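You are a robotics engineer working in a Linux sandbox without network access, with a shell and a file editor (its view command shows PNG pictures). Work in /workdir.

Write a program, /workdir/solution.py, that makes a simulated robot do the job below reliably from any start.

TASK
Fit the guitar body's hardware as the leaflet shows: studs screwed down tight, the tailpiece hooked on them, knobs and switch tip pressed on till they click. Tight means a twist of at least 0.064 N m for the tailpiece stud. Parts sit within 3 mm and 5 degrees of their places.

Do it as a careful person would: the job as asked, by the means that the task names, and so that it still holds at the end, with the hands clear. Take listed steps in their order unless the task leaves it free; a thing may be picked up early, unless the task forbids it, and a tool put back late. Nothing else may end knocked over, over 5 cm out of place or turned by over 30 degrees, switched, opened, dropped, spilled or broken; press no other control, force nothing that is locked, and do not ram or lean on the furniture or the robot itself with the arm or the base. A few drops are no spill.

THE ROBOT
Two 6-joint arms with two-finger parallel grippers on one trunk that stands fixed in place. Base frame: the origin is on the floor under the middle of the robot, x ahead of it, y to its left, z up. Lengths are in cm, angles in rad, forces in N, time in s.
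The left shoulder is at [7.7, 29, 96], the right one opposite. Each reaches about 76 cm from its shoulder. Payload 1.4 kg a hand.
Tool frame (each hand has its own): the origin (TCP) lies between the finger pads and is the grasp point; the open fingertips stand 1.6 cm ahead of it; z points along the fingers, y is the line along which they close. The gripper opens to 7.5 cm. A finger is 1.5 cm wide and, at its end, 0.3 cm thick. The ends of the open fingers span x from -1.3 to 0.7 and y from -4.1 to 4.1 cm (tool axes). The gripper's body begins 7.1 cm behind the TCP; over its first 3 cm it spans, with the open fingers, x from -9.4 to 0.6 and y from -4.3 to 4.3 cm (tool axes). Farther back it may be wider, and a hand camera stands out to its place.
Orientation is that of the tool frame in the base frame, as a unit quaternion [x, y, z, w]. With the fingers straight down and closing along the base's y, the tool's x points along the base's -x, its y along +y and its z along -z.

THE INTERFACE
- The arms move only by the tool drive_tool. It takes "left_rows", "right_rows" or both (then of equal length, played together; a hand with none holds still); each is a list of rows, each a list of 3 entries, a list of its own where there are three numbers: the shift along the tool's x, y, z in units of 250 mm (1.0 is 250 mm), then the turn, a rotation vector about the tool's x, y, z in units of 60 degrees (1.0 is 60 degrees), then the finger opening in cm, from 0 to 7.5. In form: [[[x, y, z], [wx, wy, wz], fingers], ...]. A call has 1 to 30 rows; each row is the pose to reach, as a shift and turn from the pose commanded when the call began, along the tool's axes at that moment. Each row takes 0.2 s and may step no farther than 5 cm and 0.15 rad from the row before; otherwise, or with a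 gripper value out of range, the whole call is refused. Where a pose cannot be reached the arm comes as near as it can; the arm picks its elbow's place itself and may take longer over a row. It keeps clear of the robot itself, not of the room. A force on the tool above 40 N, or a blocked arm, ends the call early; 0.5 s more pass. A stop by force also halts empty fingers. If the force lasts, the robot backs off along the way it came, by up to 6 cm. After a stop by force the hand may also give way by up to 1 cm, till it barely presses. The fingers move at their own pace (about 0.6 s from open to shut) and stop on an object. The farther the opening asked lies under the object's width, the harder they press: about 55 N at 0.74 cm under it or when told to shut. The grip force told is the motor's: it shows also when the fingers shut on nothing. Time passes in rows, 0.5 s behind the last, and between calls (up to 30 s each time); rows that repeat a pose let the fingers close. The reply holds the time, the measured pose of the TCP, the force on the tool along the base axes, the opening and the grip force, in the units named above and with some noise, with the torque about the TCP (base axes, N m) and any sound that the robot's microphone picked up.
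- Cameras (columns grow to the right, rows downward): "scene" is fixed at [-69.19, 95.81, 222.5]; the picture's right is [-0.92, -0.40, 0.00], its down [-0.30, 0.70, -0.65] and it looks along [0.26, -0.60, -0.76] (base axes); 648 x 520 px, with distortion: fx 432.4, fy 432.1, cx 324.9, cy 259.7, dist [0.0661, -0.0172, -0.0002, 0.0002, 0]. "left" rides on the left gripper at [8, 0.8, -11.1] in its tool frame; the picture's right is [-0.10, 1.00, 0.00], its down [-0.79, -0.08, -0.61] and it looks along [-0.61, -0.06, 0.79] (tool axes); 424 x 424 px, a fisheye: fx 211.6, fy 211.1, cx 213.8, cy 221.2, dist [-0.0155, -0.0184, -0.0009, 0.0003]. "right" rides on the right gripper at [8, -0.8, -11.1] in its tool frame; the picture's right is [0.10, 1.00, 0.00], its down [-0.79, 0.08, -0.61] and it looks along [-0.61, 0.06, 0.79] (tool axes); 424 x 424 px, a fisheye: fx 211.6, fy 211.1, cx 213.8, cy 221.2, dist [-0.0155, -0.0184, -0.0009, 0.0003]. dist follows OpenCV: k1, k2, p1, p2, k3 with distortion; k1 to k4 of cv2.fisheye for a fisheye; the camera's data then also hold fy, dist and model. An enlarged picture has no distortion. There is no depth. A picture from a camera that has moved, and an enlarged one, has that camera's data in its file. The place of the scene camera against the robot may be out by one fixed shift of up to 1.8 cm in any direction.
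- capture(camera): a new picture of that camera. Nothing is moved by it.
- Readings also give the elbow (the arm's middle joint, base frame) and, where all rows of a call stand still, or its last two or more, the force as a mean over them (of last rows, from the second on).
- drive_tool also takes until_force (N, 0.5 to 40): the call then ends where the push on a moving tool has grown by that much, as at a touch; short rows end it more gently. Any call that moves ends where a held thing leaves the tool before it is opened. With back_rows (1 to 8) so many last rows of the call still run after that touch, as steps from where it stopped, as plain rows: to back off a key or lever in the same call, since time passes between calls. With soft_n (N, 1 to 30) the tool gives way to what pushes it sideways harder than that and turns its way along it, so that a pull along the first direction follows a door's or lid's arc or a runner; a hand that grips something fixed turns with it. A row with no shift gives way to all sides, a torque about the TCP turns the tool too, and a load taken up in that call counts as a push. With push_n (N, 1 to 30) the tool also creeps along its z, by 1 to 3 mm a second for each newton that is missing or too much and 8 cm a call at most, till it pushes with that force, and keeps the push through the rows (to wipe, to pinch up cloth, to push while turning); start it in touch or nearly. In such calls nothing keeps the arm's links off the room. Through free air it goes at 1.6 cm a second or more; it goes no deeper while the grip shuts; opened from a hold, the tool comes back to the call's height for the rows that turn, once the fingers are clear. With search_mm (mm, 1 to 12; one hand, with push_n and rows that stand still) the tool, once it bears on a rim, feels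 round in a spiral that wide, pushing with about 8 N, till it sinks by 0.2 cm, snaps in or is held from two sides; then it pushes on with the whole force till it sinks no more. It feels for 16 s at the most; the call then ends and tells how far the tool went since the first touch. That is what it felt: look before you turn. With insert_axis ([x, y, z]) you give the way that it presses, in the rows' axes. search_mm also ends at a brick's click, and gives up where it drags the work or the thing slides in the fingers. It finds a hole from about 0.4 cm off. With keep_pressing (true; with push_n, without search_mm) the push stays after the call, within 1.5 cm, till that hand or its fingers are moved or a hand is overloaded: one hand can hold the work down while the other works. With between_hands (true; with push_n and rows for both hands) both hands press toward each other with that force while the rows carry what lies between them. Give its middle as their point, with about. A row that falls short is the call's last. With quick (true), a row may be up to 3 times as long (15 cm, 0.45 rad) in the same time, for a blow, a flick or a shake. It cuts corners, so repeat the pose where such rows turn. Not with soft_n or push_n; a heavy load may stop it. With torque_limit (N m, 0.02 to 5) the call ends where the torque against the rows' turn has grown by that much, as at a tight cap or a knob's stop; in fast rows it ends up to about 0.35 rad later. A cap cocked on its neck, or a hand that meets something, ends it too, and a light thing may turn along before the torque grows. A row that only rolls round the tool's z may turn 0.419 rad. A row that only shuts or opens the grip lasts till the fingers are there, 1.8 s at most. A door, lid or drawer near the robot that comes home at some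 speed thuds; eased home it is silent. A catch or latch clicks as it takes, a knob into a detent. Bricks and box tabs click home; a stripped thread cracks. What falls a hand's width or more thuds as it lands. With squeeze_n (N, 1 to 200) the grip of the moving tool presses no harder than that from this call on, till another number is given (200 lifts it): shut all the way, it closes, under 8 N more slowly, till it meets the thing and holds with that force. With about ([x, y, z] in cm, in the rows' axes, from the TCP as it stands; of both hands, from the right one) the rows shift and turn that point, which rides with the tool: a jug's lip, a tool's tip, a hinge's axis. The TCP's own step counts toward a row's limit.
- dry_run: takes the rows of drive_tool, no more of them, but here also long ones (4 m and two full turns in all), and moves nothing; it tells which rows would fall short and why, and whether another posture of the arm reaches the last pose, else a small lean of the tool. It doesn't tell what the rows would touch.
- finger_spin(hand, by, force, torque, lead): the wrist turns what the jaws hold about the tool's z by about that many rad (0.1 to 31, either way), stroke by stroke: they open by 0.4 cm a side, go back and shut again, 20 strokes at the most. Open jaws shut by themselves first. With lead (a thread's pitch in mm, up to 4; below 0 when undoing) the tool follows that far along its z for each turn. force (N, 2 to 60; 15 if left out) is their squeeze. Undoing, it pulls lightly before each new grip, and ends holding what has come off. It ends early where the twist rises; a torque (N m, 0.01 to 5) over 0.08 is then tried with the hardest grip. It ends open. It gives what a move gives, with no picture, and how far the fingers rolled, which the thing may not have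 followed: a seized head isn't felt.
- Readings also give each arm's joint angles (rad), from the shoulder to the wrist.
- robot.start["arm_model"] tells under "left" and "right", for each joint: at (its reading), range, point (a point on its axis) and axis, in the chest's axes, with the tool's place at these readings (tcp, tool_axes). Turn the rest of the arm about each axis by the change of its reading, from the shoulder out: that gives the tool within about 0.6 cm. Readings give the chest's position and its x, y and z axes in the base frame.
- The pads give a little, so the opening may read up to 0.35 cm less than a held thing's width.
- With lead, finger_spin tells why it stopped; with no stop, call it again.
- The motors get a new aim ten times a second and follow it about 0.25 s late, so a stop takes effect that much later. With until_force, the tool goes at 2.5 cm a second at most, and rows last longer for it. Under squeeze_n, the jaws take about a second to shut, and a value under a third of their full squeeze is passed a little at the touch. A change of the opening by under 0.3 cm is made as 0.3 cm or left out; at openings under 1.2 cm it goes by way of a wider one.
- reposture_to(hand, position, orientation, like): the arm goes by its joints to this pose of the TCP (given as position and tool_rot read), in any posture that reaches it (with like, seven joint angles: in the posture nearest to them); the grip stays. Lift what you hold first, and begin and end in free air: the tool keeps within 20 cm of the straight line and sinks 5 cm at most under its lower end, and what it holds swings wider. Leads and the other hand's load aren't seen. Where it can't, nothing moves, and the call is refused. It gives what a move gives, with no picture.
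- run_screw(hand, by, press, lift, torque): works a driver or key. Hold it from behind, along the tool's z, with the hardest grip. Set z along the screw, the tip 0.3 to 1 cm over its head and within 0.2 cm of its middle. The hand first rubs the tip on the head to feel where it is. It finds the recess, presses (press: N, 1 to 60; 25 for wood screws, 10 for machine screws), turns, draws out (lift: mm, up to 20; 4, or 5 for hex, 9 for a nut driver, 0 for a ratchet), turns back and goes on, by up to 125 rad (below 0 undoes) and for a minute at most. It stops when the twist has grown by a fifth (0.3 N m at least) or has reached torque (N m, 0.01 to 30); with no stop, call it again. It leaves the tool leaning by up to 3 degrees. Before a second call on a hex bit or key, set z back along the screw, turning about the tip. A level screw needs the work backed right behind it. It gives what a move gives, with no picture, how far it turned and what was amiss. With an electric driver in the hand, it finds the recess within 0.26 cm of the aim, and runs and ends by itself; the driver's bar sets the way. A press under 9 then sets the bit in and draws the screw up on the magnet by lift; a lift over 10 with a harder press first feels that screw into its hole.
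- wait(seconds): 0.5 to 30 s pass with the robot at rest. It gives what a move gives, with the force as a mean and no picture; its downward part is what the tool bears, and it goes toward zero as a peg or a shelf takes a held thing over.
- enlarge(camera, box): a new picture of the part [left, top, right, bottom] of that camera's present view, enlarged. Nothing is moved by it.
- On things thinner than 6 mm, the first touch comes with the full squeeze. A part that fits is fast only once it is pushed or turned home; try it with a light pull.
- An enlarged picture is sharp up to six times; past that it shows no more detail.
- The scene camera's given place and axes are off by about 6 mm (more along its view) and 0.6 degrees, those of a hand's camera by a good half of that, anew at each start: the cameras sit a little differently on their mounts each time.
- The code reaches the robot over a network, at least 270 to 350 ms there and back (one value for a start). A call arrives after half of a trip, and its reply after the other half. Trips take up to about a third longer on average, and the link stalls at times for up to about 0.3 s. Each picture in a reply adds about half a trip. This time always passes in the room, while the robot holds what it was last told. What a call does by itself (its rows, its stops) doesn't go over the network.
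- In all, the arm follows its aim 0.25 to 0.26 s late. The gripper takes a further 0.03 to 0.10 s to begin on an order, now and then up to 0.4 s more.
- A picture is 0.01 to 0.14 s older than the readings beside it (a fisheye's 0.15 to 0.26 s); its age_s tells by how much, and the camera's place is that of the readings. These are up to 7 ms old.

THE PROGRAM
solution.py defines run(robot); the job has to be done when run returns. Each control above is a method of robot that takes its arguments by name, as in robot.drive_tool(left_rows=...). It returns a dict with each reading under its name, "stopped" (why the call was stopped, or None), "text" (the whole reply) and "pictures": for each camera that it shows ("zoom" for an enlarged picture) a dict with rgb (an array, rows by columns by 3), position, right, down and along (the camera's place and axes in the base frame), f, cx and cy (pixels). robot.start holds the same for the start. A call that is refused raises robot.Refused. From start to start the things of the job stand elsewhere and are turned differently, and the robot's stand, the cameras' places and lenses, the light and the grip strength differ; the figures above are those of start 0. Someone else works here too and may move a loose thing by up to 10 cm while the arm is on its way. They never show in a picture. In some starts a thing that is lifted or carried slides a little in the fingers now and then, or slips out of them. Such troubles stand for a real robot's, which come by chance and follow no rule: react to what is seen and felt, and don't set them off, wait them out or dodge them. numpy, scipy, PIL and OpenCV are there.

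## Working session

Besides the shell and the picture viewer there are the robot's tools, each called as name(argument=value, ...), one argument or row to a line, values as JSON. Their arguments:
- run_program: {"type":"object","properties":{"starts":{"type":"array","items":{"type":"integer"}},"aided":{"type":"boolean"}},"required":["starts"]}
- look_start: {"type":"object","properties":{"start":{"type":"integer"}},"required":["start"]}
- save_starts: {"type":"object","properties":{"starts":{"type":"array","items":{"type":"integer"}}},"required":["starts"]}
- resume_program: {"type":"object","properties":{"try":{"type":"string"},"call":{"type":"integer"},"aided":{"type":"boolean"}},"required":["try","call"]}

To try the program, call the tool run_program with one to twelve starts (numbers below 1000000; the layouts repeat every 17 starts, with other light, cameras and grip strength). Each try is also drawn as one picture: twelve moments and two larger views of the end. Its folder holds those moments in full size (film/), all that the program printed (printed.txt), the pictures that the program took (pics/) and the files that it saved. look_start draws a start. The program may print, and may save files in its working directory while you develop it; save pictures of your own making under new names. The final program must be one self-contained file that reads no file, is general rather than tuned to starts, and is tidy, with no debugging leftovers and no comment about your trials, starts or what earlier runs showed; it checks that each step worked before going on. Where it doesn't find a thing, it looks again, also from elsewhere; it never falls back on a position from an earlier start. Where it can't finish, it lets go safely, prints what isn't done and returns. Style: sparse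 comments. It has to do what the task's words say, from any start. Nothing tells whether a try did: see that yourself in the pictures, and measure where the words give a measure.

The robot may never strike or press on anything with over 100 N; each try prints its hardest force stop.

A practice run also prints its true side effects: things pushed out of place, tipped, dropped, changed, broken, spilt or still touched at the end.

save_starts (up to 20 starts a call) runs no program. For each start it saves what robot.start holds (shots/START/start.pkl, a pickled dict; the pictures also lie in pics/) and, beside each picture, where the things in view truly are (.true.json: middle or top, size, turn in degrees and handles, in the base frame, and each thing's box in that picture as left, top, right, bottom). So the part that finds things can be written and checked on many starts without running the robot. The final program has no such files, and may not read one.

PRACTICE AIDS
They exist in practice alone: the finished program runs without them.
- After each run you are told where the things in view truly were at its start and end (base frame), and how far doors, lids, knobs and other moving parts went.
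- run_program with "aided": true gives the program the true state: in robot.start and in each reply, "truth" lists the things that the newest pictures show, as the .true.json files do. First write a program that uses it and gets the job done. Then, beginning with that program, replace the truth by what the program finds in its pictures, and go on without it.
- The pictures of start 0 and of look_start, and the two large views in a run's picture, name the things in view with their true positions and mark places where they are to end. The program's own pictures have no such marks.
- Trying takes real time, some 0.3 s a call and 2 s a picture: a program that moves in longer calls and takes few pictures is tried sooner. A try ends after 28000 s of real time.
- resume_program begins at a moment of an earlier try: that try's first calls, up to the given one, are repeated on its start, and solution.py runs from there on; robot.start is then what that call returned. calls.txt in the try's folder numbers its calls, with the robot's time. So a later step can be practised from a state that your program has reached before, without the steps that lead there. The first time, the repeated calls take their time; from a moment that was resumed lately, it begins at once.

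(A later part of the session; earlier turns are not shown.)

```bash
cd /workdir && ls src src_old dev && wc -l src/*.py && cat src/a_geom.py src/b_shape.py src/c_body.py
```

```text
dev:
S.py
a2.py
a3.py
ba.py
ba2.pkl
ba2.py
ba3.pkl
ba3.py
ba4.py
ba4_15.pkl
ba4_2.pkl
ba5.py
build.py
db.pkl
db.py
det.pkl
det.py
e1.py
e10.py
e11.py
e12.py
e13.py
e14.py
e15.py
e16.py
e17.py
e18.py
e19.py
e2.py
e20.py
e21.py
e22.py
e3.py
e30.py
e31.py
e4.py
e5.py
e6.py
e7.py
e8.py
e9.py
fing.py
fr.npy
hz.py
hz_old.py
ke.py
ke2.py
kin.py
lib0.py
lib1.py
m.png
m2.png
mkdb.py
mkol.py
mont.py
mt.py
ol.py
outline.npy
pf.py
plot.py
q1.py
q2.py
q3.py
q4.py
q5.py
q6.py
q7.py
q8.py
rows.pkl
sc.pkl
sc.py
side.py
t1.py
t2.py
t3.py
t4.py
t5.py
t6.py
t7.py
views.pkl
vis0.py
zm.py

src:
a_geom.py
b_shape.py
c_body.py
d_shot.py
e_chain.py
f_arm.py
g_sight.py
h_parts.py
i_relief.py
j_bench.py
k_find.py

src_old:
a_geom.py
b_shape.py
c_body.py
d_shot.py
e_chain.py
f_arm.py
g_sight.py
h_parts.py
i_work.py
  101 src/a_geom.py
  128 src/b_shape.py
   53 src/c_body.py
  163 src/d_shot.py
  145 src/e_chain.py
  184 src/f_arm.py
   24 src/g_sight.py
  110 src/h_parts.py
  106 src/i_relief.py
  149 src/j_bench.py
   40 src/k_find.py
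 1203 total
"""Fits the hardware of a guitar body with two soft arms and their hand cameras.

Everything is planned in the body's frame (cm): z is up and zero on the body's top face,
y runs from the neck to the tail.
"""
import copy

import cv2
import numpy as np
from scipy.interpolate import CubicSpline
from scipy.spatial.transform import Rotation

inv, norm = np.linalg.inv, np.linalg.norm
X, Y, Z = np.eye(3)
DOWN = np.diag([-1.0, 1.0, -1.0])


class Trouble(Exception):
    """A step went wrong and may be tried again."""


# ---------------------------------------------------------------- geometry

def rot(v):
    return cv2.Rodrigues(np.asarray(v, float))[0]


def turn(axis, degrees):
    a, K = np.radians(degrees)[..., None, None], np.cross(np.eye(3), axis)
    return np.eye(3) + np.sin(a) * K + (1 - np.cos(a)) * K @ K


def log(R):
    return Rotation.from_matrix(R).as_rotvec()


def unit(v):
    v = np.asarray(v, float)
    return v / np.maximum(norm(v, axis=-1, keepdims=True), 1e-12)


def pose(p=(0, 0, 0), R=np.eye(3)):
    T = np.zeros(np.broadcast_shapes(np.shape(p)[:-1], R.shape[:-2]) + (4, 4))
    T[..., :3, :3], T[..., :3, 3], T[..., 3, 3] = R, p, 1
    return T


def raised(T, height):
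    return pose(np.multiply.outer(height, Z)) @ T


def apply(T, P):
    return np.asarray(P, float) @ T[:3, :3].T + T[:3, 3]


def placed(T, points):
    """The same points under each of many poses."""
    return points @ np.swapaxes(T[..., :3, :3], -1, -2) + T[..., None, :3, 3]


def moved(T, x, pivot=None):
    """T shifted by x[:3] and turned by x[3:] about the pivot, both in outer axes."""
    c = T[:3, 3] if pivot is None else pivot
    R = rot(x[3:])
    return pose(c + R @ (T[:3, 3] - c) + x[:3], R @ T[:3, :3])


def gap(A, B):
    """The shift and turn that take pose A to pose B."""
    return np.r_[B[:3, 3] - A[:3, 3], log(B[:3, :3] @ A[:3, :3].T)]


def swing(a, b):
    """The smallest rotation that takes direction a to direction b."""
    c = np.cross(a, b)
    if norm(c) < 1e-9:
        return np.eye(3) if np.dot(a, b) > 0 else rot(np.pi * unit(np.cross(a, [1, 2, 3])))
    return rot(unit(c) * np.arctan2(norm(c), np.dot(a, b)))


def angle(a, b):
    return np.degrees(np.arccos(np.clip((unit(a) * unit(b)).sum(-1), -1, 1)))


def heading(v):
    return np.degrees(np.arctan2(v[1], v[0]))


def level(degrees):
    return turn(Z, degrees) @ X


def grid(low, high, step, z):
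    x, y = np.meshgrid(np.arange(low[0], high[0], step), np.arange(low[1], high[1], step), indexing='ij')
    return np.stack([x, y, np.full_like(x, z, float)], -1)


def combinations(*values):
    return [v.ravel() for v in np.meshgrid(*values, indexing='ij')]


# ---------------------------------------------------------------- shapes
# edges(eye) gives the visible edge samples of a shape as an array of (point, tangent, outward).

def ring(r, z, n):
    a = (np.arange(n) + 0.5) * 2 * np.pi / n
    out = np.c_[np.cos(a), np.sin(a), 0 * a]
    return np.stack([r * out + z * Z, np.cross(Z, out), out], 1)


def stroke(a, b, out, step):
    a, b = np.asarray(a, float), np.asarray(b, float)
    n = max(1, round(norm(b - a) / step))
    points = a + (b - a) * ((np.arange(n) + 0.5) / n)[:, None]
    return np.stack([points, np.tile(unit(b - a), (n, 1)), np.tile(out, (n, 1))], 1)


def loop(corners, z, step):
    """Samples along a polygon that runs anticlockwise."""
    c = np.c_[corners, np.full(len(corners), z)]
    return np.vstack([stroke(a, b, unit(np.cross(b - a, Z)), step) for a, b in zip(c, np.roll(c, -1, 0))])


def rounded(length, width, r, n=4):
    a = np.concatenate([(k + np.linspace(0, 1, n + 1 if r else 1)) * np.pi / 2 for k in range(4)])
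    centres = np.repeat([[1, 1], [-1, 1], [-1, -1], [1, -1]], len(a) // 4, 0) * [length / 2 - r, width / 2 - r]
    points = centres + r * np.c_[np.cos(a), np.sin(a)]
    return points[norm(points - np.roll(points, 1, 0), axis=1) > 1e-6]


class Solid:
    def unhidden(self, samples, eye):
        steps = np.geomspace(0.03, self.span, 24)[:, None]
        points = samples[:, None, 0] + unit(eye - samples[:, 0])[:, None] * steps
        return samples[~self.inside(points).any(1)]

    def edges(self, eye):
        return self.unhidden(self.all_edges(eye), eye)


class Lathe(Solid):
    """A solid of revolution about z; the profile is a list of (radius, z) with rising z."""

    def __init__(self, profile, rims, step=0.12):
        self.r, self.z = np.array(profile, float).T
        self.step = step
        self.rims = np.vstack([ring(r, z, max(8, round(2 * np.pi * r / step))) for r, z in rims])
        self.rims[:, 2] += np.sign(self.rims[:, :1, 2] - self.z.mean()) * Z
        self.span = np.hypot(2 * self.r.max(), np.ptp(self.z))
        self.points = np.vstack([ring(r, z, 16)[:, 0] for r, z in profile])

    def inside(self, P):
        return (norm(P[..., :2], axis=-1) < np.interp(P[..., 2], self.z, self.r, 0, 0) - 0.005)

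    def all_edges(self, eye):
        found = [self.rims]
        for r0, z0, r1, z1 in zip(self.r, self.z, self.r[1:], self.z[1:]):
            if z1 - z0 > 0.08:
                cos = (r0 + (r1 - r0) / (z1 - z0) * (eye[2] - z0)) / (norm(eye[:2]) + 1e-9)
                for side in (-1, 1) if abs(cos) < 0.95 else ():
                    out = level(heading(eye) + side * np.degrees(np.arccos(cos)))
                    found.append(stroke(r0 * out + z0 * Z, r1 * out + z1 * Z, out, self.step))
        return np.vstack(found)


class Prism(Solid):
    """A convex polygon drawn up from z0 to z1."""

    def __init__(self, corners, z0, z1, step=0.3, foot=True):
        corners = np.asarray(corners, float)
        self.z0, self.z1 = z0, z1
        self.rims = np.vstack([loop(corners, z, step) + [[0, 0, 0], [0, 0, 0], [0, 0, up]]
                               for z, up in ((z1, 1), (z0, -1))[:1 + foot]])
        self.corners, self.step = corners, step
        self.normals = unit((np.roll(corners, -1, 0) - corners) @ [[0, -1], [1, 0]])
        self.limits = (self.normals * corners).sum(1)
        self.points = np.vstack([np.c_[corners, np.full(len(corners), z)] for z in (z0, z1)])
        self.span = norm(np.ptp(self.points, axis=0))

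    def inside(self, P):
        within = (P[..., :2] @ self.normals.T < self.limits - 0.005).all(-1)
        return within & (P[..., 2] > self.z0 + 0.005) & (P[..., 2] < self.z1 - 0.005)

    def all_edges(self, eye):
        front = self.normals @ eye[:2] > self.limits
        sides = [stroke(np.r_[self.corners[i], self.z0], np.r_[self.corners[i], self.z1],
                        np.r_[self.normals[i] + self.normals[i - 1], 0], self.step)
                 for i in np.flatnonzero(front != np.roll(front, 1))]
        return np.vstack([self.rims] + sides)


class Group(Solid):
    def __init__(self, *solids, marks=np.zeros((0, 3, 3))):
        self.solids, self.marks = solids, marks
        self.points = np.vstack([s.points for s in solids])
        self.span = norm(np.ptp(self.points, axis=0))

    def inside(self, P):
        return np.any([s.inside(P) for s in self.solids], 0)

    def all_edges(self, eye):
        return np.vstack([s.all_edges(eye) for s in self.solids] + [self.marks])


class Placed(Solid):
    def __init__(self, solid, T):
        self.solid, self.T, self.back = solid, T, inv(T)
        self.points, self.span = apply(T, solid.points), solid.span

    def inside(self, P):
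        return self.solid.inside(apply(self.back, P))

    def all_edges(self, eye):
        return carried(self.T, self.solid.all_edges(apply(self.back, eye)))


def block(low, high, step=0.15):
    centre, size = np.add(low, high) / 2, np.abs(np.subtract(high, low))
    return Prism(rounded(size[0], size[1], 0) + centre[:2], low[2], high[2], step)


def carried(T, samples):
    return samples @ T[:3, :3].T + [T[:3, 3], [0, 0, 0], [0, 0, 0]]


def shifted(samples, at):
    return samples + [np.r_[at, 0][:3], [0, 0, 0], [0, 0, 0]]


# ---------------------------------------------------------------- the guitar body

TABLE, MAT, BOARD, RAILS = -4.4, -4.2, -3.4, -2.1
CAVITIES = np.array([[0, -9.22], [0, -0.40]])
POSTS = np.array([[-3.715, 4.216], [3.715, 4.216]])
BUSHINGS = np.array([[4.113, 8.828], [-4.113, 8.828]])
POTS = np.array([[-9.233, 2.205], [-11.236, 7.42], [-9.625, 12.83]])
SWITCH = np.array([-9.018, -12.536])
OUTLINE = np.array([
#OUTLINE#
])

POST = Lathe([(0.79, 0.45), (0.79, 0.7), (0.2, 0.7), (0.2, 1.49), (0.1, 1.64)], [(0.79, 0.7), (0.1, 1.64)], 0.25)
BUSHING = Lathe([(0.625, 0), (0.625, 0.12)], [(0.625, 0.12), (0.42, 0.12)], 0.2)
POT = Group(Prism(ring(0.72, 0, 6)[:, 0, :2] @ turn(Z, 30)[:2, :2], 0, 0.31, 0.25, foot=False),
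            Lathe([(0.295, 0.31), (0.295, 1.26), (0.207, 1.43)], [(0.207, 1.43)], 0.2))
LEVER = Lathe([(0.8, 0), (0.8, 0.18), (0.5, 0.18), (0.5, 0.76), (0.18, 0.76), (0.18, 1.76), (0.1, 1.91)],
              [(0.8, 0.18), (0.5, 0.76)], 0.2)


class Body:
    def __init__(self):
        curve = CubicSpline(np.arange(len(OUTLINE)), np.c_[OUTLINE, np.zeros(len(OUTLINE))])
        t = np.arange(0, len(OUTLINE) - 1, 0.25)
        self.rim, self.along = curve(t), unit(curve(t, 1))
        self.out = np.cross(self.along, Z)
        self.fittings = [(at, shape) for places, shape in
                         ((POSTS, POST), (BUSHINGS, BUSHING), (POTS, POT), ([SWITCH], LEVER)) for at in places]
        self.cavities = [shifted(loop(rounded(8.71, 3.6, 0.72, 2), 0, 0.5), at) * [[1], [1], [-1]] for at in CAVITIES]
        self.mat = loop(rounded(32, 40, 0), MAT, 1.2)
        self.plan = np.zeros((400, 480), np.uint8)
        cv2.fillPoly(self.plan, [np.round(self.rim[:, 1::-1] * 10 + [240, 200]).astype(np.int32)], 1)

    def covers(self, P):
        i = np.clip(np.round(P[..., :2] * 10 + [200, 240]).astype(int), 0, [399, 479])
        return self.plan[i[..., 0], i[..., 1]] > 0

    def outline(self, eye, radius=0.45):
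        """The skyline of the rounded top edge, where the wall faces away from the eye."""
        view = self.rim - radius * (self.out + Z) - eye
        away = (view * self.out).sum(1)
        normal = unit(self.out * -view[:, 2:] + Z * away[:, None])
        samples = np.stack([view + eye + radius * normal, self.along, normal], 1)
        return samples[(away > 0.5) & ~self.covers(self.rim + unit(view * [1, 1, 0]) * 1.5)]

    def edges(self, eye):
        toward = eye - self.mat[:, 0]
        rise = np.linspace(0.3, -MAT + 0.6, 6)[:, None, None] / toward[:, 2:]
        mat = self.mat[~self.covers(self.mat[:, 0] + toward * rise).any(0)]
        fittings = [shifted(shape.edges(eye - np.r_[at, 0]), at) for at, shape in self.fittings]
        return np.vstack([self.outline(eye), mat] + self.cavities + fittings)
```

```bash
cd /workdir && cat src/d_shot.py src/e_chain.py
```

```text
# ---------------------------------------------------------------- pictures

def sample(image, u):
    u = np.asarray(u, np.float32)
    flat = u.reshape(-1, 2)
    flat = np.pad(flat, ((0, -len(flat) % 256 or 256), (0, 0))).reshape(-1, 256, 2)
    values = cv2.remap(image, flat, None, cv2.INTER_LINEAR, borderMode=cv2.BORDER_REPLICATE)
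    return values.reshape((-1,) + image.shape[2:])[:u.size // 2].reshape(u.shape[:-1] + image.shape[2:])


class Shot:
    """A picture and the pose T of the camera that took it."""

    def __init__(self, picture, T):
        self.T = T
        self.k = np.array(picture['dist']) if picture.get('model') == 'fisheye' else None
        self.f = np.array([picture['f'], picture.get('fy', picture['f'])])
        self.c = np.array([picture['cx'], picture['cy']]) - (0 if self.k is None else 0.5)
        self.rgb = cv2.GaussianBlur(picture['rgb'].astype(np.float32), (0, 0), 0.8)
        self.size = np.array(self.rgb.shape[1::-1])
        self.seen = np.zeros(self.rgb.shape[:2], np.float32)
        self.seen[3:-3, 3:-3] = 1
        if self.k is not None:
            self.seen *= norm(self.pixels() - self.c, axis=-1) < 0.93 * self.f[0]

    @property
    def eye(self):
        return self.T[:3, 3]

    def pixels(self):
        return np.stack(np.meshgrid(np.arange(self.size[0]), np.arange(self.size[1])), -1)

    def project(self, P):
        C = (np.asarray(P, float) - self.eye) @ self.T[:3, :3]
        if self.k is None:
            return C[..., :2] / np.maximum(C[..., 2:], 0.05) * self.f + self.c
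        r = norm(C[..., :2], axis=-1, keepdims=True) + 1e-9
        t = np.minimum(np.arctan2(r, C[..., 2:]), 1.6)
        return C[..., :2] / r * t * np.polyval(np.r_[self.k[::-1], 1], t * t) * self.f + self.c

    def ray(self, u):
        x = (np.asarray(u, float) - self.c) / self.f
        r = t = norm(x, axis=-1, keepdims=True) + 1e-9
        if self.k is None:
            t = np.arctan(r)
        else:
            for _ in range(6):
                t = np.minimum(r / np.polyval(np.r_[self.k[::-1], 1], t * t), 1.6)
        return np.concatenate([x / r * np.sin(t), np.cos(t)], -1) @ self.T[:3, :3].T

    def on_level(self, u, z):
        d = self.ray(u)
        return self.eye + d * (z - self.eye[2]) / np.minimum(d[..., 2:], -0.02)

    def scale(self, P):
        """Pixels per cm at a point."""
        across = unit(np.cross(P - self.eye, self.T[:3, 1]))
        return norm(self.project(P + 0.01 * across) - self.project(P), axis=-1) * 100

    def shows(self, P):
        return sample(self.seen, self.project(P)) > 0.99

    def block(self, points, margin=2):
        """Marks the convex hull of some points as hidden."""
        points = np.asarray(points, float)
        if self.k is not None:
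            step = np.linspace(0, 1, 5)[:, None, None, None]
            few = points[::1 + len(points) // 24]
            points = np.vstack([points, (few * step + few[:, None] * (1 - step)).reshape(-1, 3)])
        points = points[(points - self.eye) @ self.T[:3, 2] > 0.5]
        if len(points) > 2:
            hull = cv2.convexHull(np.round(np.clip(self.project(points), -9000, 9000)).astype(np.int32))
            cv2.fillConvexPoly(self.seen, hull, 0)
            cv2.polylines(self.seen, [hull], True, 0, 2 * int(margin) + 1)

    def plan(self, P):
        """The logarithm of the colours, with the hues stressed, over a grid of points; and which of them show."""
        middle = P[len(P) // 2, len(P) // 2]
        u, blur = self.project(P), 0.4 * self.scale(middle) * norm(P[1, 0] - P[0, 0])
        colour = np.log(30 + sample(cv2.GaussianBlur(self.rgb, (0, 0), blur) if blur > 0.6 else self.rgb, u))
        return 2.5 * colour - 1.5 * colour.mean(-1, keepdims=True), sample(self.seen, u)

    def teal(self):
        r, g = self.rgb[..., 0], self.rgb[..., 1]
        return 250 * np.clip((g - r) / (g + r + 25), -0.02, 0.2)


def match(samples, shot, reach, channel=None):
    """Seeks an edge across each sample. With a channel, it must fall toward the outside."""
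    P = samples[:, 0]
    u = shot.project(P)
    along = unit(shot.project(P + 0.01 * samples[:, 1]) - u)
    n = along[:, ::-1] * [1, -1]
    n *= np.where((n * (shot.project(P + 0.01 * samples[:, 2]) - u)).sum(1) < 0, -1, 1)[:, None]
    offset = np.arange(-np.ceil(reach) - 1.5, np.ceil(reach) + 1.6, 0.5)
    line = u[:, None] + n[:, None] * offset[:, None]
    image = shot.rgb if channel is None else channel
    profile = sum(sample(image, line + k * along[:, None]) for k in (-1.2, 0, 1.2)) / 3
    rise = profile[:, 2:] - profile[:, :-2]
    if channel is None:
        strength = 100 * norm(rise, axis=2) / (40 + profile[:, 1:-1].mean(2))
    else:
        strength = -rise
    a, b, c, offset = strength[:, :-2], strength[:, 1:-1], strength[:, 2:], offset[2:-2]
    clear = sample(shot.seen, line[:, 2:-2]) > 0.99
    peak = (b >= a) & (b > c) & (b > 3.5) & clear
    score = peak * np.sqrt(np.clip(b, 0, 25)) * np.exp(-0.5 * (offset / (0.7 * reach)) ** 2)
    i, k = np.arange(len(u)), score.argmax(1)
    a, b, c = a[i, k], b[i, k], c[i, k]
    shift = offset[k] + np.clip(0.25 * (a - c) / np.minimum(a - 2 * b + c, -1e-6), -0.25, 0.25)
    return u + n * shift[:, None], n, (score[i, k] > 0) * np.minimum(b / 10, 1)


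class Fit:
    """Moves a shape's pose T until its edges lie on those of the pictures.

    The prior is a covariance (or six deviations) of the shift and of the turn about the pivot.
    """

    def __init__(self, shape, T, shots, prior, reaches, pivot=None, channel=None, mean=None):
        pivot = T[:3, 3] if pivot is None else pivot
        prior = np.asarray(prior, float)
        stiff = inv(np.diag(prior ** 2) if prior.ndim == 1 else prior)
        channels = [channel(shot) if channel else None for shot in shots]
        mean = T if mean is None else mean
        x, self.T = np.r_[apply(T @ inv(mean), pivot) - pivot, gap(mean, T)[3:]], T
        for reach in reaches:
            found = []
            for shot, image in zip(shots, channels):
                local = shape.edges(apply(inv(self.T), shot.eye))
                samples = carried(self.T, local)
                keep = shot.shows(samples[:, 0])
                if keep.sum() > 2:
                    px = np.clip(reach * np.median(shot.scale(samples[keep, 0])), 1.5, 45)
                    found.append((shot, local[keep, 0], max(px / 3, 0.6), *match(samples[keep], shot, px, image)))
            for _ in range(4):
                self.info, pull, self.hits = np.zeros((6, 6)), np.zeros(6), [np.zeros((0, 4))]
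                for shot, local, sigma, u, n, weight in found:
                    P = apply(self.T, local)
                    here = shot.project(P)
                    r = ((here - u) * n).sum(1)
                    G = ((shot.project(P + 0.01 * np.eye(3)[:, None]) - here) * n).sum(2).T * 100
                    J = np.c_[G, np.cross(P - pivot - x[:3], G)]
                    w = weight / (1 + (r / (1.5 * sigma)) ** 2) ** 2
                    self.hits.append(np.c_[w, P])
                    self.info += J.T * w @ J / sigma ** 2
                    pull += J.T @ (w * r) / sigma ** 2
                x = x - np.linalg.solve(self.info + stiff, pull + stiff @ x)
                self.T = moved(mean, x, pivot)
        self.x, self.hits = x, np.vstack(self.hits)
        self.support = self.hits[:, 0].sum() / max(len(self.hits), 12)

    def all_round(self, shot):
        """Like the support, but low unless edges were found on every side."""
        if len(self.hits) < 12:
            return 0
        u = shot.project(self.hits[:, 1:])
        u = np.linalg.svd(u - u.mean(0), full_matrices=False)[0]
        sector = np.round(np.arctan2(*u.T) * 4 / np.pi).astype(int) % 8
        shares = (np.bincount(sector, self.hits[:, 0], 8) + 0.2) / (np.bincount(sector, minlength=8) + 1)
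        return np.exp(np.log(shares + 0.02).mean())


# ---------------------------------------------------------------- kinematics

JOINTS = [0, 1, 3, 4, 5, 6]


def lever(r):
    """Carries a shift and turn over to a point that lies r farther on."""
    M = np.eye(6)
    M[:3, 3:] = np.cross(np.eye(3), r).T
    return M


def frame(columns, p=(0, 0, 0)):
    return pose(p, Rotation.from_matrix(np.array(columns, float).T).as_matrix())


class Chain:
    """An arm as the robot itself reckons it."""

    MASSES = np.array([1.47, 0.98, 0.47, 0.4, 0.7])

    def __init__(self, model, chest):
        self.zero, self.range = np.array(model['at'])[JOINTS], np.array(model['range'])[JOINTS]
        self.points, self.axes = np.array(model['point'])[JOINTS] + chest, unit(model['axis'])[JOINTS]
        self.home = frame(model['tool_axes'], np.array(model['tcp']) + chest)

    def forward(self, q):
        """The tool's pose, its Jacobian and the torques of gravity."""
        R, t, axes, points = np.eye(3), np.zeros(3), np.zeros((6, 3)), np.zeros((6, 3))
        for i in range(6):
            axes[i], points[i] = R @ self.axes[i], R @ self.points[i] + t
            R = R @ rot(self.axes[i] * (q[i] - self.zero[i]))
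            t = points[i] - R @ self.points[i]
        T = pose(t, R) @ self.home
        centres = np.vstack([(points[1:-1] + points[2:]) / 2, points[5] + T[:3, :3] @ [1, 0, 3]])
        moments = np.cumsum((self.MASSES[:, None] * centres)[::-1], 0)[::-1]
        moments -= np.cumsum(self.MASSES[::-1])[::-1, None] * points[1:]
        gravity = np.r_[0, 0.0981 * (axes[1:, 1] * moments[:, 0] - axes[1:, 0] * moments[:, 1])]
        return T, np.vstack([np.cross(axes, T[:3, 3] - points).T, axes.T]), gravity

    def tool(self, q):
        T = np.eye(4)
        for i in range(6):
            R = turn(self.axes[i], np.degrees(q[..., i] - self.zero[i]))
            T = T @ pose(self.points[i] - R @ self.points[i], R)
        return T @ self.home

    def apart(self, q, points):
        """How far the hand is from the robot's own shelf and the foot of this arm."""
        P = placed(self.tool(q), points)
        shelf = norm(np.maximum(abs(P - [0, 0, 82]) - [15.3, 40.6, 2.5], 0), axis=-1)
        foot = np.hypot(norm(P[..., :2] - self.points[0, :2], axis=-1), np.maximum(abs(P[..., 2] - 90) - 8, 0)) - 4
        return np.minimum(shelf, foot).min(-1)

    def postures(self, T):
        """Elbow-up joint angles for many poses at once; one out of reach gets a straight elbow."""
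        x, z = T[..., :3, 0], T[..., :3, 2]
        wrist = T[..., :3, 3] - 4.4 * x - 16.63 * z - np.r_[self.points[0, :2], self.points[1, 2]]
        out, hand = unit(wrist * [1, 1, 0]), self.axes[0, 2]
        side = np.cross(Z, out)
        pitch = np.arctan2((z * out).sum(-1), z[..., 2]) % (2 * np.pi)
        r, h = (wrist * out).sum(-1) - 2 - 7.4 * np.sin(pitch), wrist[..., 2] - 7.4 * np.cos(pitch)
        bend = np.arccos(np.clip((r * r + h * h - 26.4 ** 2 - 25.22 ** 2) / (2 * 26.4 * 25.22), -1, 1))
        shoulder = np.arctan2(r, h) - np.arctan2(25.22 * np.sin(bend), 26.4 + 25.22 * np.cos(bend))
        elbow, ahead = bend + 0.24, out * np.cos(pitch)[..., None] - Z * np.sin(pitch)[..., None]
        return np.stack([hand * np.arctan2(out[..., 1], out[..., 0]), shoulder, elbow, pitch - shoulder - elbow,
                         np.arccos(np.clip(hand * (z * side).sum(-1), -1, 1)),
                         -hand * np.arctan2((T[..., :3, 1] * ahead).sum(-1), (x * ahead).sum(-1))], -1)

    def room(self, q):
        """How far the joints are from their limits and the elbow from being straight."""
        return np.minimum(np.minimum(q - self.range[:, 0], self.range[:, 1] - q).min(-1), 0.4 * (q[..., 2] - 0.45))


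class Calibration:
    """Learns from sightings of the body where the tool truly is at given joint readings.

    Unknown are the arm's base, its joints' offsets, their sag and backlash, and the tool's seat.
    """

    MEAN = np.r_[np.zeros(18), -0.002, -0.001, -0.0003, -0.0008, -0.001, -0.0008, np.zeros(6)]
    SPREAD = np.r_[3, 3, 0.8, 0.015, 0.015, 0.04, [0.04] * 6, 1e-6, 0.002, 0.004, 0.015, 0.02, 1e-6,
                   [0.001] * 6, [0.15] * 3, [0.008] * 3]
    NOISE = np.diag(np.r_[[0.05] * 3, [0.002] * 3] ** 2)

    def __init__(self, chain, base):
        self.chain = chain
        self.restart(base)

    def restart(self, base):
        self.base, self.x, self.cov, self.sightings = base, self.MEAN.copy(), np.diag(self.SPREAD ** 2), []
        self.bias, self.bias_at = np.zeros(6), np.zeros(6)

    def model(self, q, way):
        x, gravity = self.x, self.chain.forward(q)[2]
        T, J, _ = self.chain.forward(q + x[6:12] + x[12:18] * gravity + x[18:24] * way)
        shoulder = apply(self.base, self.chain.points[1])
        base = moved(self.base, x[:6], shoulder)
        T = base @ T @ pose(x[24:27], rot(x[27:]))
        J = np.kron(np.eye(2), base[:3, :3]) @ J
        return T, J, np.hstack([lever(T[:3, 3] - shoulder - x[:3]), J, J * gravity, J * way, np.kron(np.eye(2), T[:3, :3])])

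    def predict(self, q, way):
        """The model, with what it missed at the latest sighting if that was near."""
        T, J, _ = self.model(q, way)
        return moved(T, self.bias * np.exp(-(norm(q - self.bias_at) / 0.6) ** 2)), J

    def doubt(self, q, way):
        H = self.model(q, way)[2]
        return H @ self.cov @ H.T + 4 * self.NOISE

    def learn(self, q, way, T, info):
        weight = np.linalg.solve(np.eye(6) + info @ self.NOISE, info)
        self.sightings = [s for s in self.sightings if norm(s[0] - q) > 0.08][-50:] + [(q, way, T, weight)]
        for _ in range(3 if len(self.sightings) < 6 else 1):
            A, b = np.diag(self.SPREAD ** -2), (self.MEAN - self.x) / self.SPREAD ** 2
            for at, moving, seen, W in self.sightings:
                guess, _, H = self.model(at, moving)
                r = gap(guess, seen)
                trust = 1 / (1 + r @ W @ r / 30) if len(self.sightings) > 5 else 1
                A, b = A + trust * H.T @ W @ H, b + trust * H.T @ W @ r
            self.cov = inv(A)
            self.x = self.x + self.cov @ b
        self.bias, self.bias_at = self.NOISE @ weight @ gap(self.model(q, way)[0], T), q

    def solve(self, T, q, way=0):
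        for _ in range(25):
            guess, J = self.predict(q, way)
            step = np.linalg.lstsq(J, gap(guess, T), rcond=None)[0]
            q = q + step / max(1, abs(step).max() / 0.5)
            if abs(step).max() < 2e-5:
                return q
        return None

    def postures(self, T):
        base = moved(self.base, self.x[:6], apply(self.base, self.chain.points[1]))
        return self.chain.postures(inv(base) @ T) - self.x[6:12] - self.x[12:18] * [0, 10, 5, 1, 0, 0]

    def posture(self, T):
        q = self.solve(T, self.postures(T))
        if q is None or self.chain.room(q) < 0.02:
            raise Trouble('a pose is out of reach')
        return q
```

```bash
cd /workdir && cat src/f_arm.py src/g_sight.py
```

```text
# ---------------------------------------------------------------- arms

SLACK = np.array([6, 25, 14, 13, 13, 13]) / 1000     # half of each joint's dead band
SAG = np.array([0, -4, -1, -1, 0, 0]) / 1000         # its middle
SUBSETS = [np.flatnonzero([k >> j & 1 for j in range(6)]) for k in range(1, 64)]


class Fingers:
    """The outline of the fingertips in the tool frame."""

    def __init__(self, width):
        self.half = width / 2

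    def edges(self, eye):
        outer = np.vstack([stroke([0.62, 0.31, 1.3], [0.58, 0.72, -0.9], Y, 0.15),
                           stroke([0.59, 0.07, 1.57], [0.59, 0.25, 1.57], Z, 0.04)])
        inner = np.vstack([stroke([0.45, 0.014, 1.6], [-0.55, 0.014, 1.6], -Y, 0.2),
                           stroke([-1.1, 0.02, 1.15], [-3.4, 0.07, -1.9], -Y, 0.4)])
        return np.vstack([shifted(np.vstack([outer, inner]) if self.half - side * eye[1] > 0.5 else outer,
                                  [0, self.half]) * [1, side, 1] for side in (-1, 1)])

    def points(self):
        """Points all over the hand, its camera and the wrist."""
        z = np.array([1.7, 1.3, 0.9, 0.45, 0, -0.6, -1.2, -2, -2.8, -3.6, -4.4, -5.2, -6])
        back, thick = np.interp(z, [-7.1, -1.2, 1.7], [-9.4, -3, -0.75]), np.interp(z, [-6, -1.2, 1.7], [1.6, 0.8, 0.3])
        finger = np.vstack([np.c_[x + 0 * z, self.half + y * thick, z] for x in (back, 0.65) for y in (0, 1)]
                           + [(x, self.half + y, 1.7) for x in (-0.3, 0.2) for y in (0, 0.3)])
        body = [loop(rounded(10, width, 0) - [4.4, 0], z, step)[:, 0] for z, width, step in
                ((-7.1, 9, 1.2), (-10, 11, 1.5), (-14, 9, 4), (-19, 8, 4), (-26, 8, 4))]
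        camera = [(x, y, z) for x, z in ((4, -10.5), (7, -10), (8.5, -10.8), (9.8, -11.8), (10.5, -14))
                  for y in np.linspace(-2.5, 2.5, 5)]
        return np.vstack([finger, finger * [1, -1, 1], camera] + body)

    def hulls(self):
        levels = [(1.62, -0.8, 0.3), (-1.15, -3.0, 0.8), (-7.2, -9.4, 4.0)]
        rings = [np.array([(x, self.half + y, z) for x in (0.66, back) for y in (0, thick)]) for z, back, thick in levels]
        fingers = [np.vstack(rings[k:k + 2]) * [1, side, 1] for k in (0, 1) for side in (-1, 1)]
        return fingers + [np.array([(x, y, z) for x in (1.2, -9.4) for y in (-7, 7) for z in (-6.6, -16)])]


class Arm:
    def __init__(self, robot, side, base):
        self.robot, self.side, self.grip, self.held, self.heard = robot, side, 7.5, None, ''
        self.chain = Chain(robot.start['arm_model'][side], robot.start['chest position'])
        self.cal = Calibration(self.chain, base)
        self.q, self.way = np.array(robot.start[side + '_joint angles'])[JOINTS], np.zeros(6)
        self.read(robot.start)
        self.aim, self.edges = self.q.copy(), SAG + np.outer([-1, 1], SLACK)
        self.lens = robot.start['pictures'][side]
        self.mount = inv(self.chain.tool(self.q)) @ frame([self.lens[k] for k in ('right', 'down', 'along')],
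                                                         self.lens['position'])

    def read(self, reply):
        q = np.array(reply[self.side + '_joint angles'])[JOINTS]
        T, J, _ = self.chain.forward(q)
        q += J[:3].T @ np.linalg.solve(J[:3] @ J[:3].T + 800 * np.eye(3), reply[self.side + '_position'] - T[:3, 3])
        self.q = q
        self.force, self.width = np.array(reply[self.side + '_force']), reply[self.side + '_gripper_width']
        self.heard += str(reply.get('heard') or '')
        return reply

    @property
    def tool(self):
        return self.cal.predict(self.q, self.way)[0]

    @property
    def camera(self):
        return self.tool @ self.mount

    def send(self, aims, **options):
        """Commands a list of joint angles, in as many rows and calls as they need."""
        steps = [self.aim]
        for aim in aims:
            d = gap(self.chain.tool(steps[-1]), self.chain.tool(aim))
            steps += list(np.linspace(steps[-1], aim, int(max(norm(d[:3]) / 4.5, norm(d[3:]) / 0.135)) + 2)[1:])
        for first in range(1, len(steps), 30):
            origin = inv(self.chain.tool(self.aim))
            shifts = [origin @ self.chain.tool(aim) for aim in steps[first:first + 30]]
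            rows = [[list(D[:3, 3] / 25), list(log(D[:3, :3]) * 3 / np.pi), self.grip] for D in shifts]
            reply = self.read(self.robot.drive_tool(**{self.side + '_rows': rows}, **options))
            self.aim = steps[first:first + 30][-1]
            if 'out of reach' in reply['text']:
                self.rest()
                raise Trouble('the %s arm fell short' % self.side)
            if reply['stopped']:
                self.aim = self.q.copy()
                break
        return reply

    def rest(self):
        """Makes the pose that the arm has the commanded one."""
        T, self.aim = self.chain.tool(self.q), self.q.copy()
        try:
            self.read(self.robot.reposture_to(hand=self.side, position=list(T[:3, 3]), like=list(np.insert(self.q, 2, 0)),
                                              orientation=list(Rotation.from_matrix(T[:3, :3]).as_quat())))
        except self.robot.Refused:
            pass

    def follow(self, path, hold=2, free=True, **options):
        """Moves freely along joint angles, each joint led by its dead band, and eases off at the end."""
        start, last, way, aims = self.q, self.q, np.zeros(6), []
        for q in path:
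            moving = abs(q - last) > 0.001
            turned = np.where(moving, np.sign(q - last), way)
            lead = np.where(turned > 0, self.edges[1], np.where(turned < 0, self.edges[0], self.aim - self.q))
            if (turned != way).any():
                aims.append(last + lead - turned * 0.3 * SLACK)
            way, last = turned, np.where(moving, q, last)
            aims.append(last + lead)
        self.way = np.where(way, way, self.way)
        reply = self.send(aims + aims[-1:] * hold + [aims[-1] - 0.5 * way * SLACK], **options)
        short = last - self.q
        if not free and not reply['stopped']:
            return reply
        if reply['stopped'] or abs(short).max() > 0.06:
            self.aim = self.q + np.clip(self.aim - self.q, *self.edges)
            raise Trouble('the %s arm was held up (%s)' % (self.side, reply['stopped']))
        stuck = abs(self.q - start) < 0.0008
        change = np.where(stuck, way * 0.002 + short * 0.4, short * 0.4)
        self.edges += np.array([way < 0, way > 0]) * np.clip(change, -0.005, 0.005)
        self.edges = np.clip(self.edges, SAG + np.outer([-2, 0.1], SLACK), SAG + np.outer([-0.1, 2], SLACK))
        return reply

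    def path(self, T, step=2.5):
        """Joint angles along a straight line."""
        here = self.tool
        d, path = gap(here, T), [self.q]
        for share in np.linspace(0, 1, int(max(norm(d[:3]), 28 * norm(d[3:])) / step) + 2)[1:]:
            q = self.cal.solve(moved(here, share * d), path[-1], self.way)
            if q is not None:
                q = self.cal.solve(moved(here, share * d), q, np.where(abs(q - self.q) > 0.004, np.sign(q - self.q), self.way))
            if q is None or self.chain.room(q) < 0:
                raise Trouble('a pose is out of reach')
            path.append(q)
        return path[1:]

    def line(self, T, step=2.5, **options):
        return self.follow(self.path(T, step), **options)

    def settle(self, T, within, point=(0, 0, 0), tries=12):
        """Nudges the joints that help most, until a point of the tool is in place.

        within holds the errors allowed: along x, y, z in cm, and about them in degrees.
        """
        within = np.r_[within[:3], np.radians(within[3:])]
        for _ in range(tries):
            here, J = self.cal.predict(self.q, self.way)
            scale = lever(here[:3, :3] @ point) / within[:, None]
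            error, J = scale @ gap(here, T), scale @ J
            if norm(error) < 1:
                return True
            best = np.inf
            for joints in SUBSETS:
                A = J[:, joints]
                step = np.linalg.solve(A.T @ A + 100 * np.eye(len(joints)), A.T @ error)
                cost = norm(error - A @ step) ** 2 + norm(A * 0.0015) ** 2
                if cost < best and abs(step).min() > 0.0005:
                    best, change = cost, np.bincount(joints, step, 6)
            if best == np.inf:
                return True
            lash = -self.cal.x[18:24] * (np.sign(change) - self.way) * (change != 0)
            self.follow([self.q + np.sign(change) * np.maximum(abs(change + lash), 0.0011)], hold=1)
        return False

    def jaws(self, width, **options):
        self.grip = width
        return self.send([self.aim] * 3, **options)

    def picture(self, at=None, span=3.0, fingers=True):
        """The whole view, or the part of it that is span cm wide about a point."""
        if at is None:
            picture = self.robot.capture(camera=self.side)['pictures'][self.side]
        else:
            whole = Shot(self.lens, self.camera)
            half = np.clip(whole.scale(at) * span / 2, 12, 130)
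            u = np.clip(whole.project(at), half, whole.size - half)
            box = [int(round(v)) for v in np.r_[u - half, u + half]]
            picture = self.robot.enlarge(camera=self.side, box=box)['pictures']['zoom']
        shot = Shot(picture, self.camera)
        for hull in Fingers(self.width).hulls() if fingers else ():
            shot.block(apply(self.tool, hull), 3)
        return shot


# ---------------------------------------------------------------- finding the body

class Skyline:
    def __init__(self, body):
        self.edges = body.outline


def body_in(shot, body):
    """Where the body's plan best covers the teal of a picture, and how much of it does."""
    P = grid(shot.eye[:2] - 60, shot.eye[:2] + 60, 0.6, 0)
    u = shot.project(P)
    dull = sample(shot.rgb, u).min(-1) < 215
    votes = (np.where(sample(shot.teal(), u) > 28, 1, -0.6 * dull) * shot.shows(P)).astype(np.float32)
    local, best = grid([-24, -24], [24.1, 24.1], 0.6, 0), (0, None)
    for yaw in range(-180, 180, 5):
        inside = body.covers(local @ turn(Z, yaw)).astype(np.float32)
        plan = 2 * inside - cv2.dilate(inside, np.ones((9, 9)))
        score = cv2.matchTemplate(votes, plan, cv2.TM_CCORR) / inside.sum()
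        i, j = np.unravel_index(score.argmax(), score.shape)
        if score[i, j] > best[0]:
            best = score[i, j], pose(P[i + 40, j + 40], turn(Z, yaw))
    return best
```

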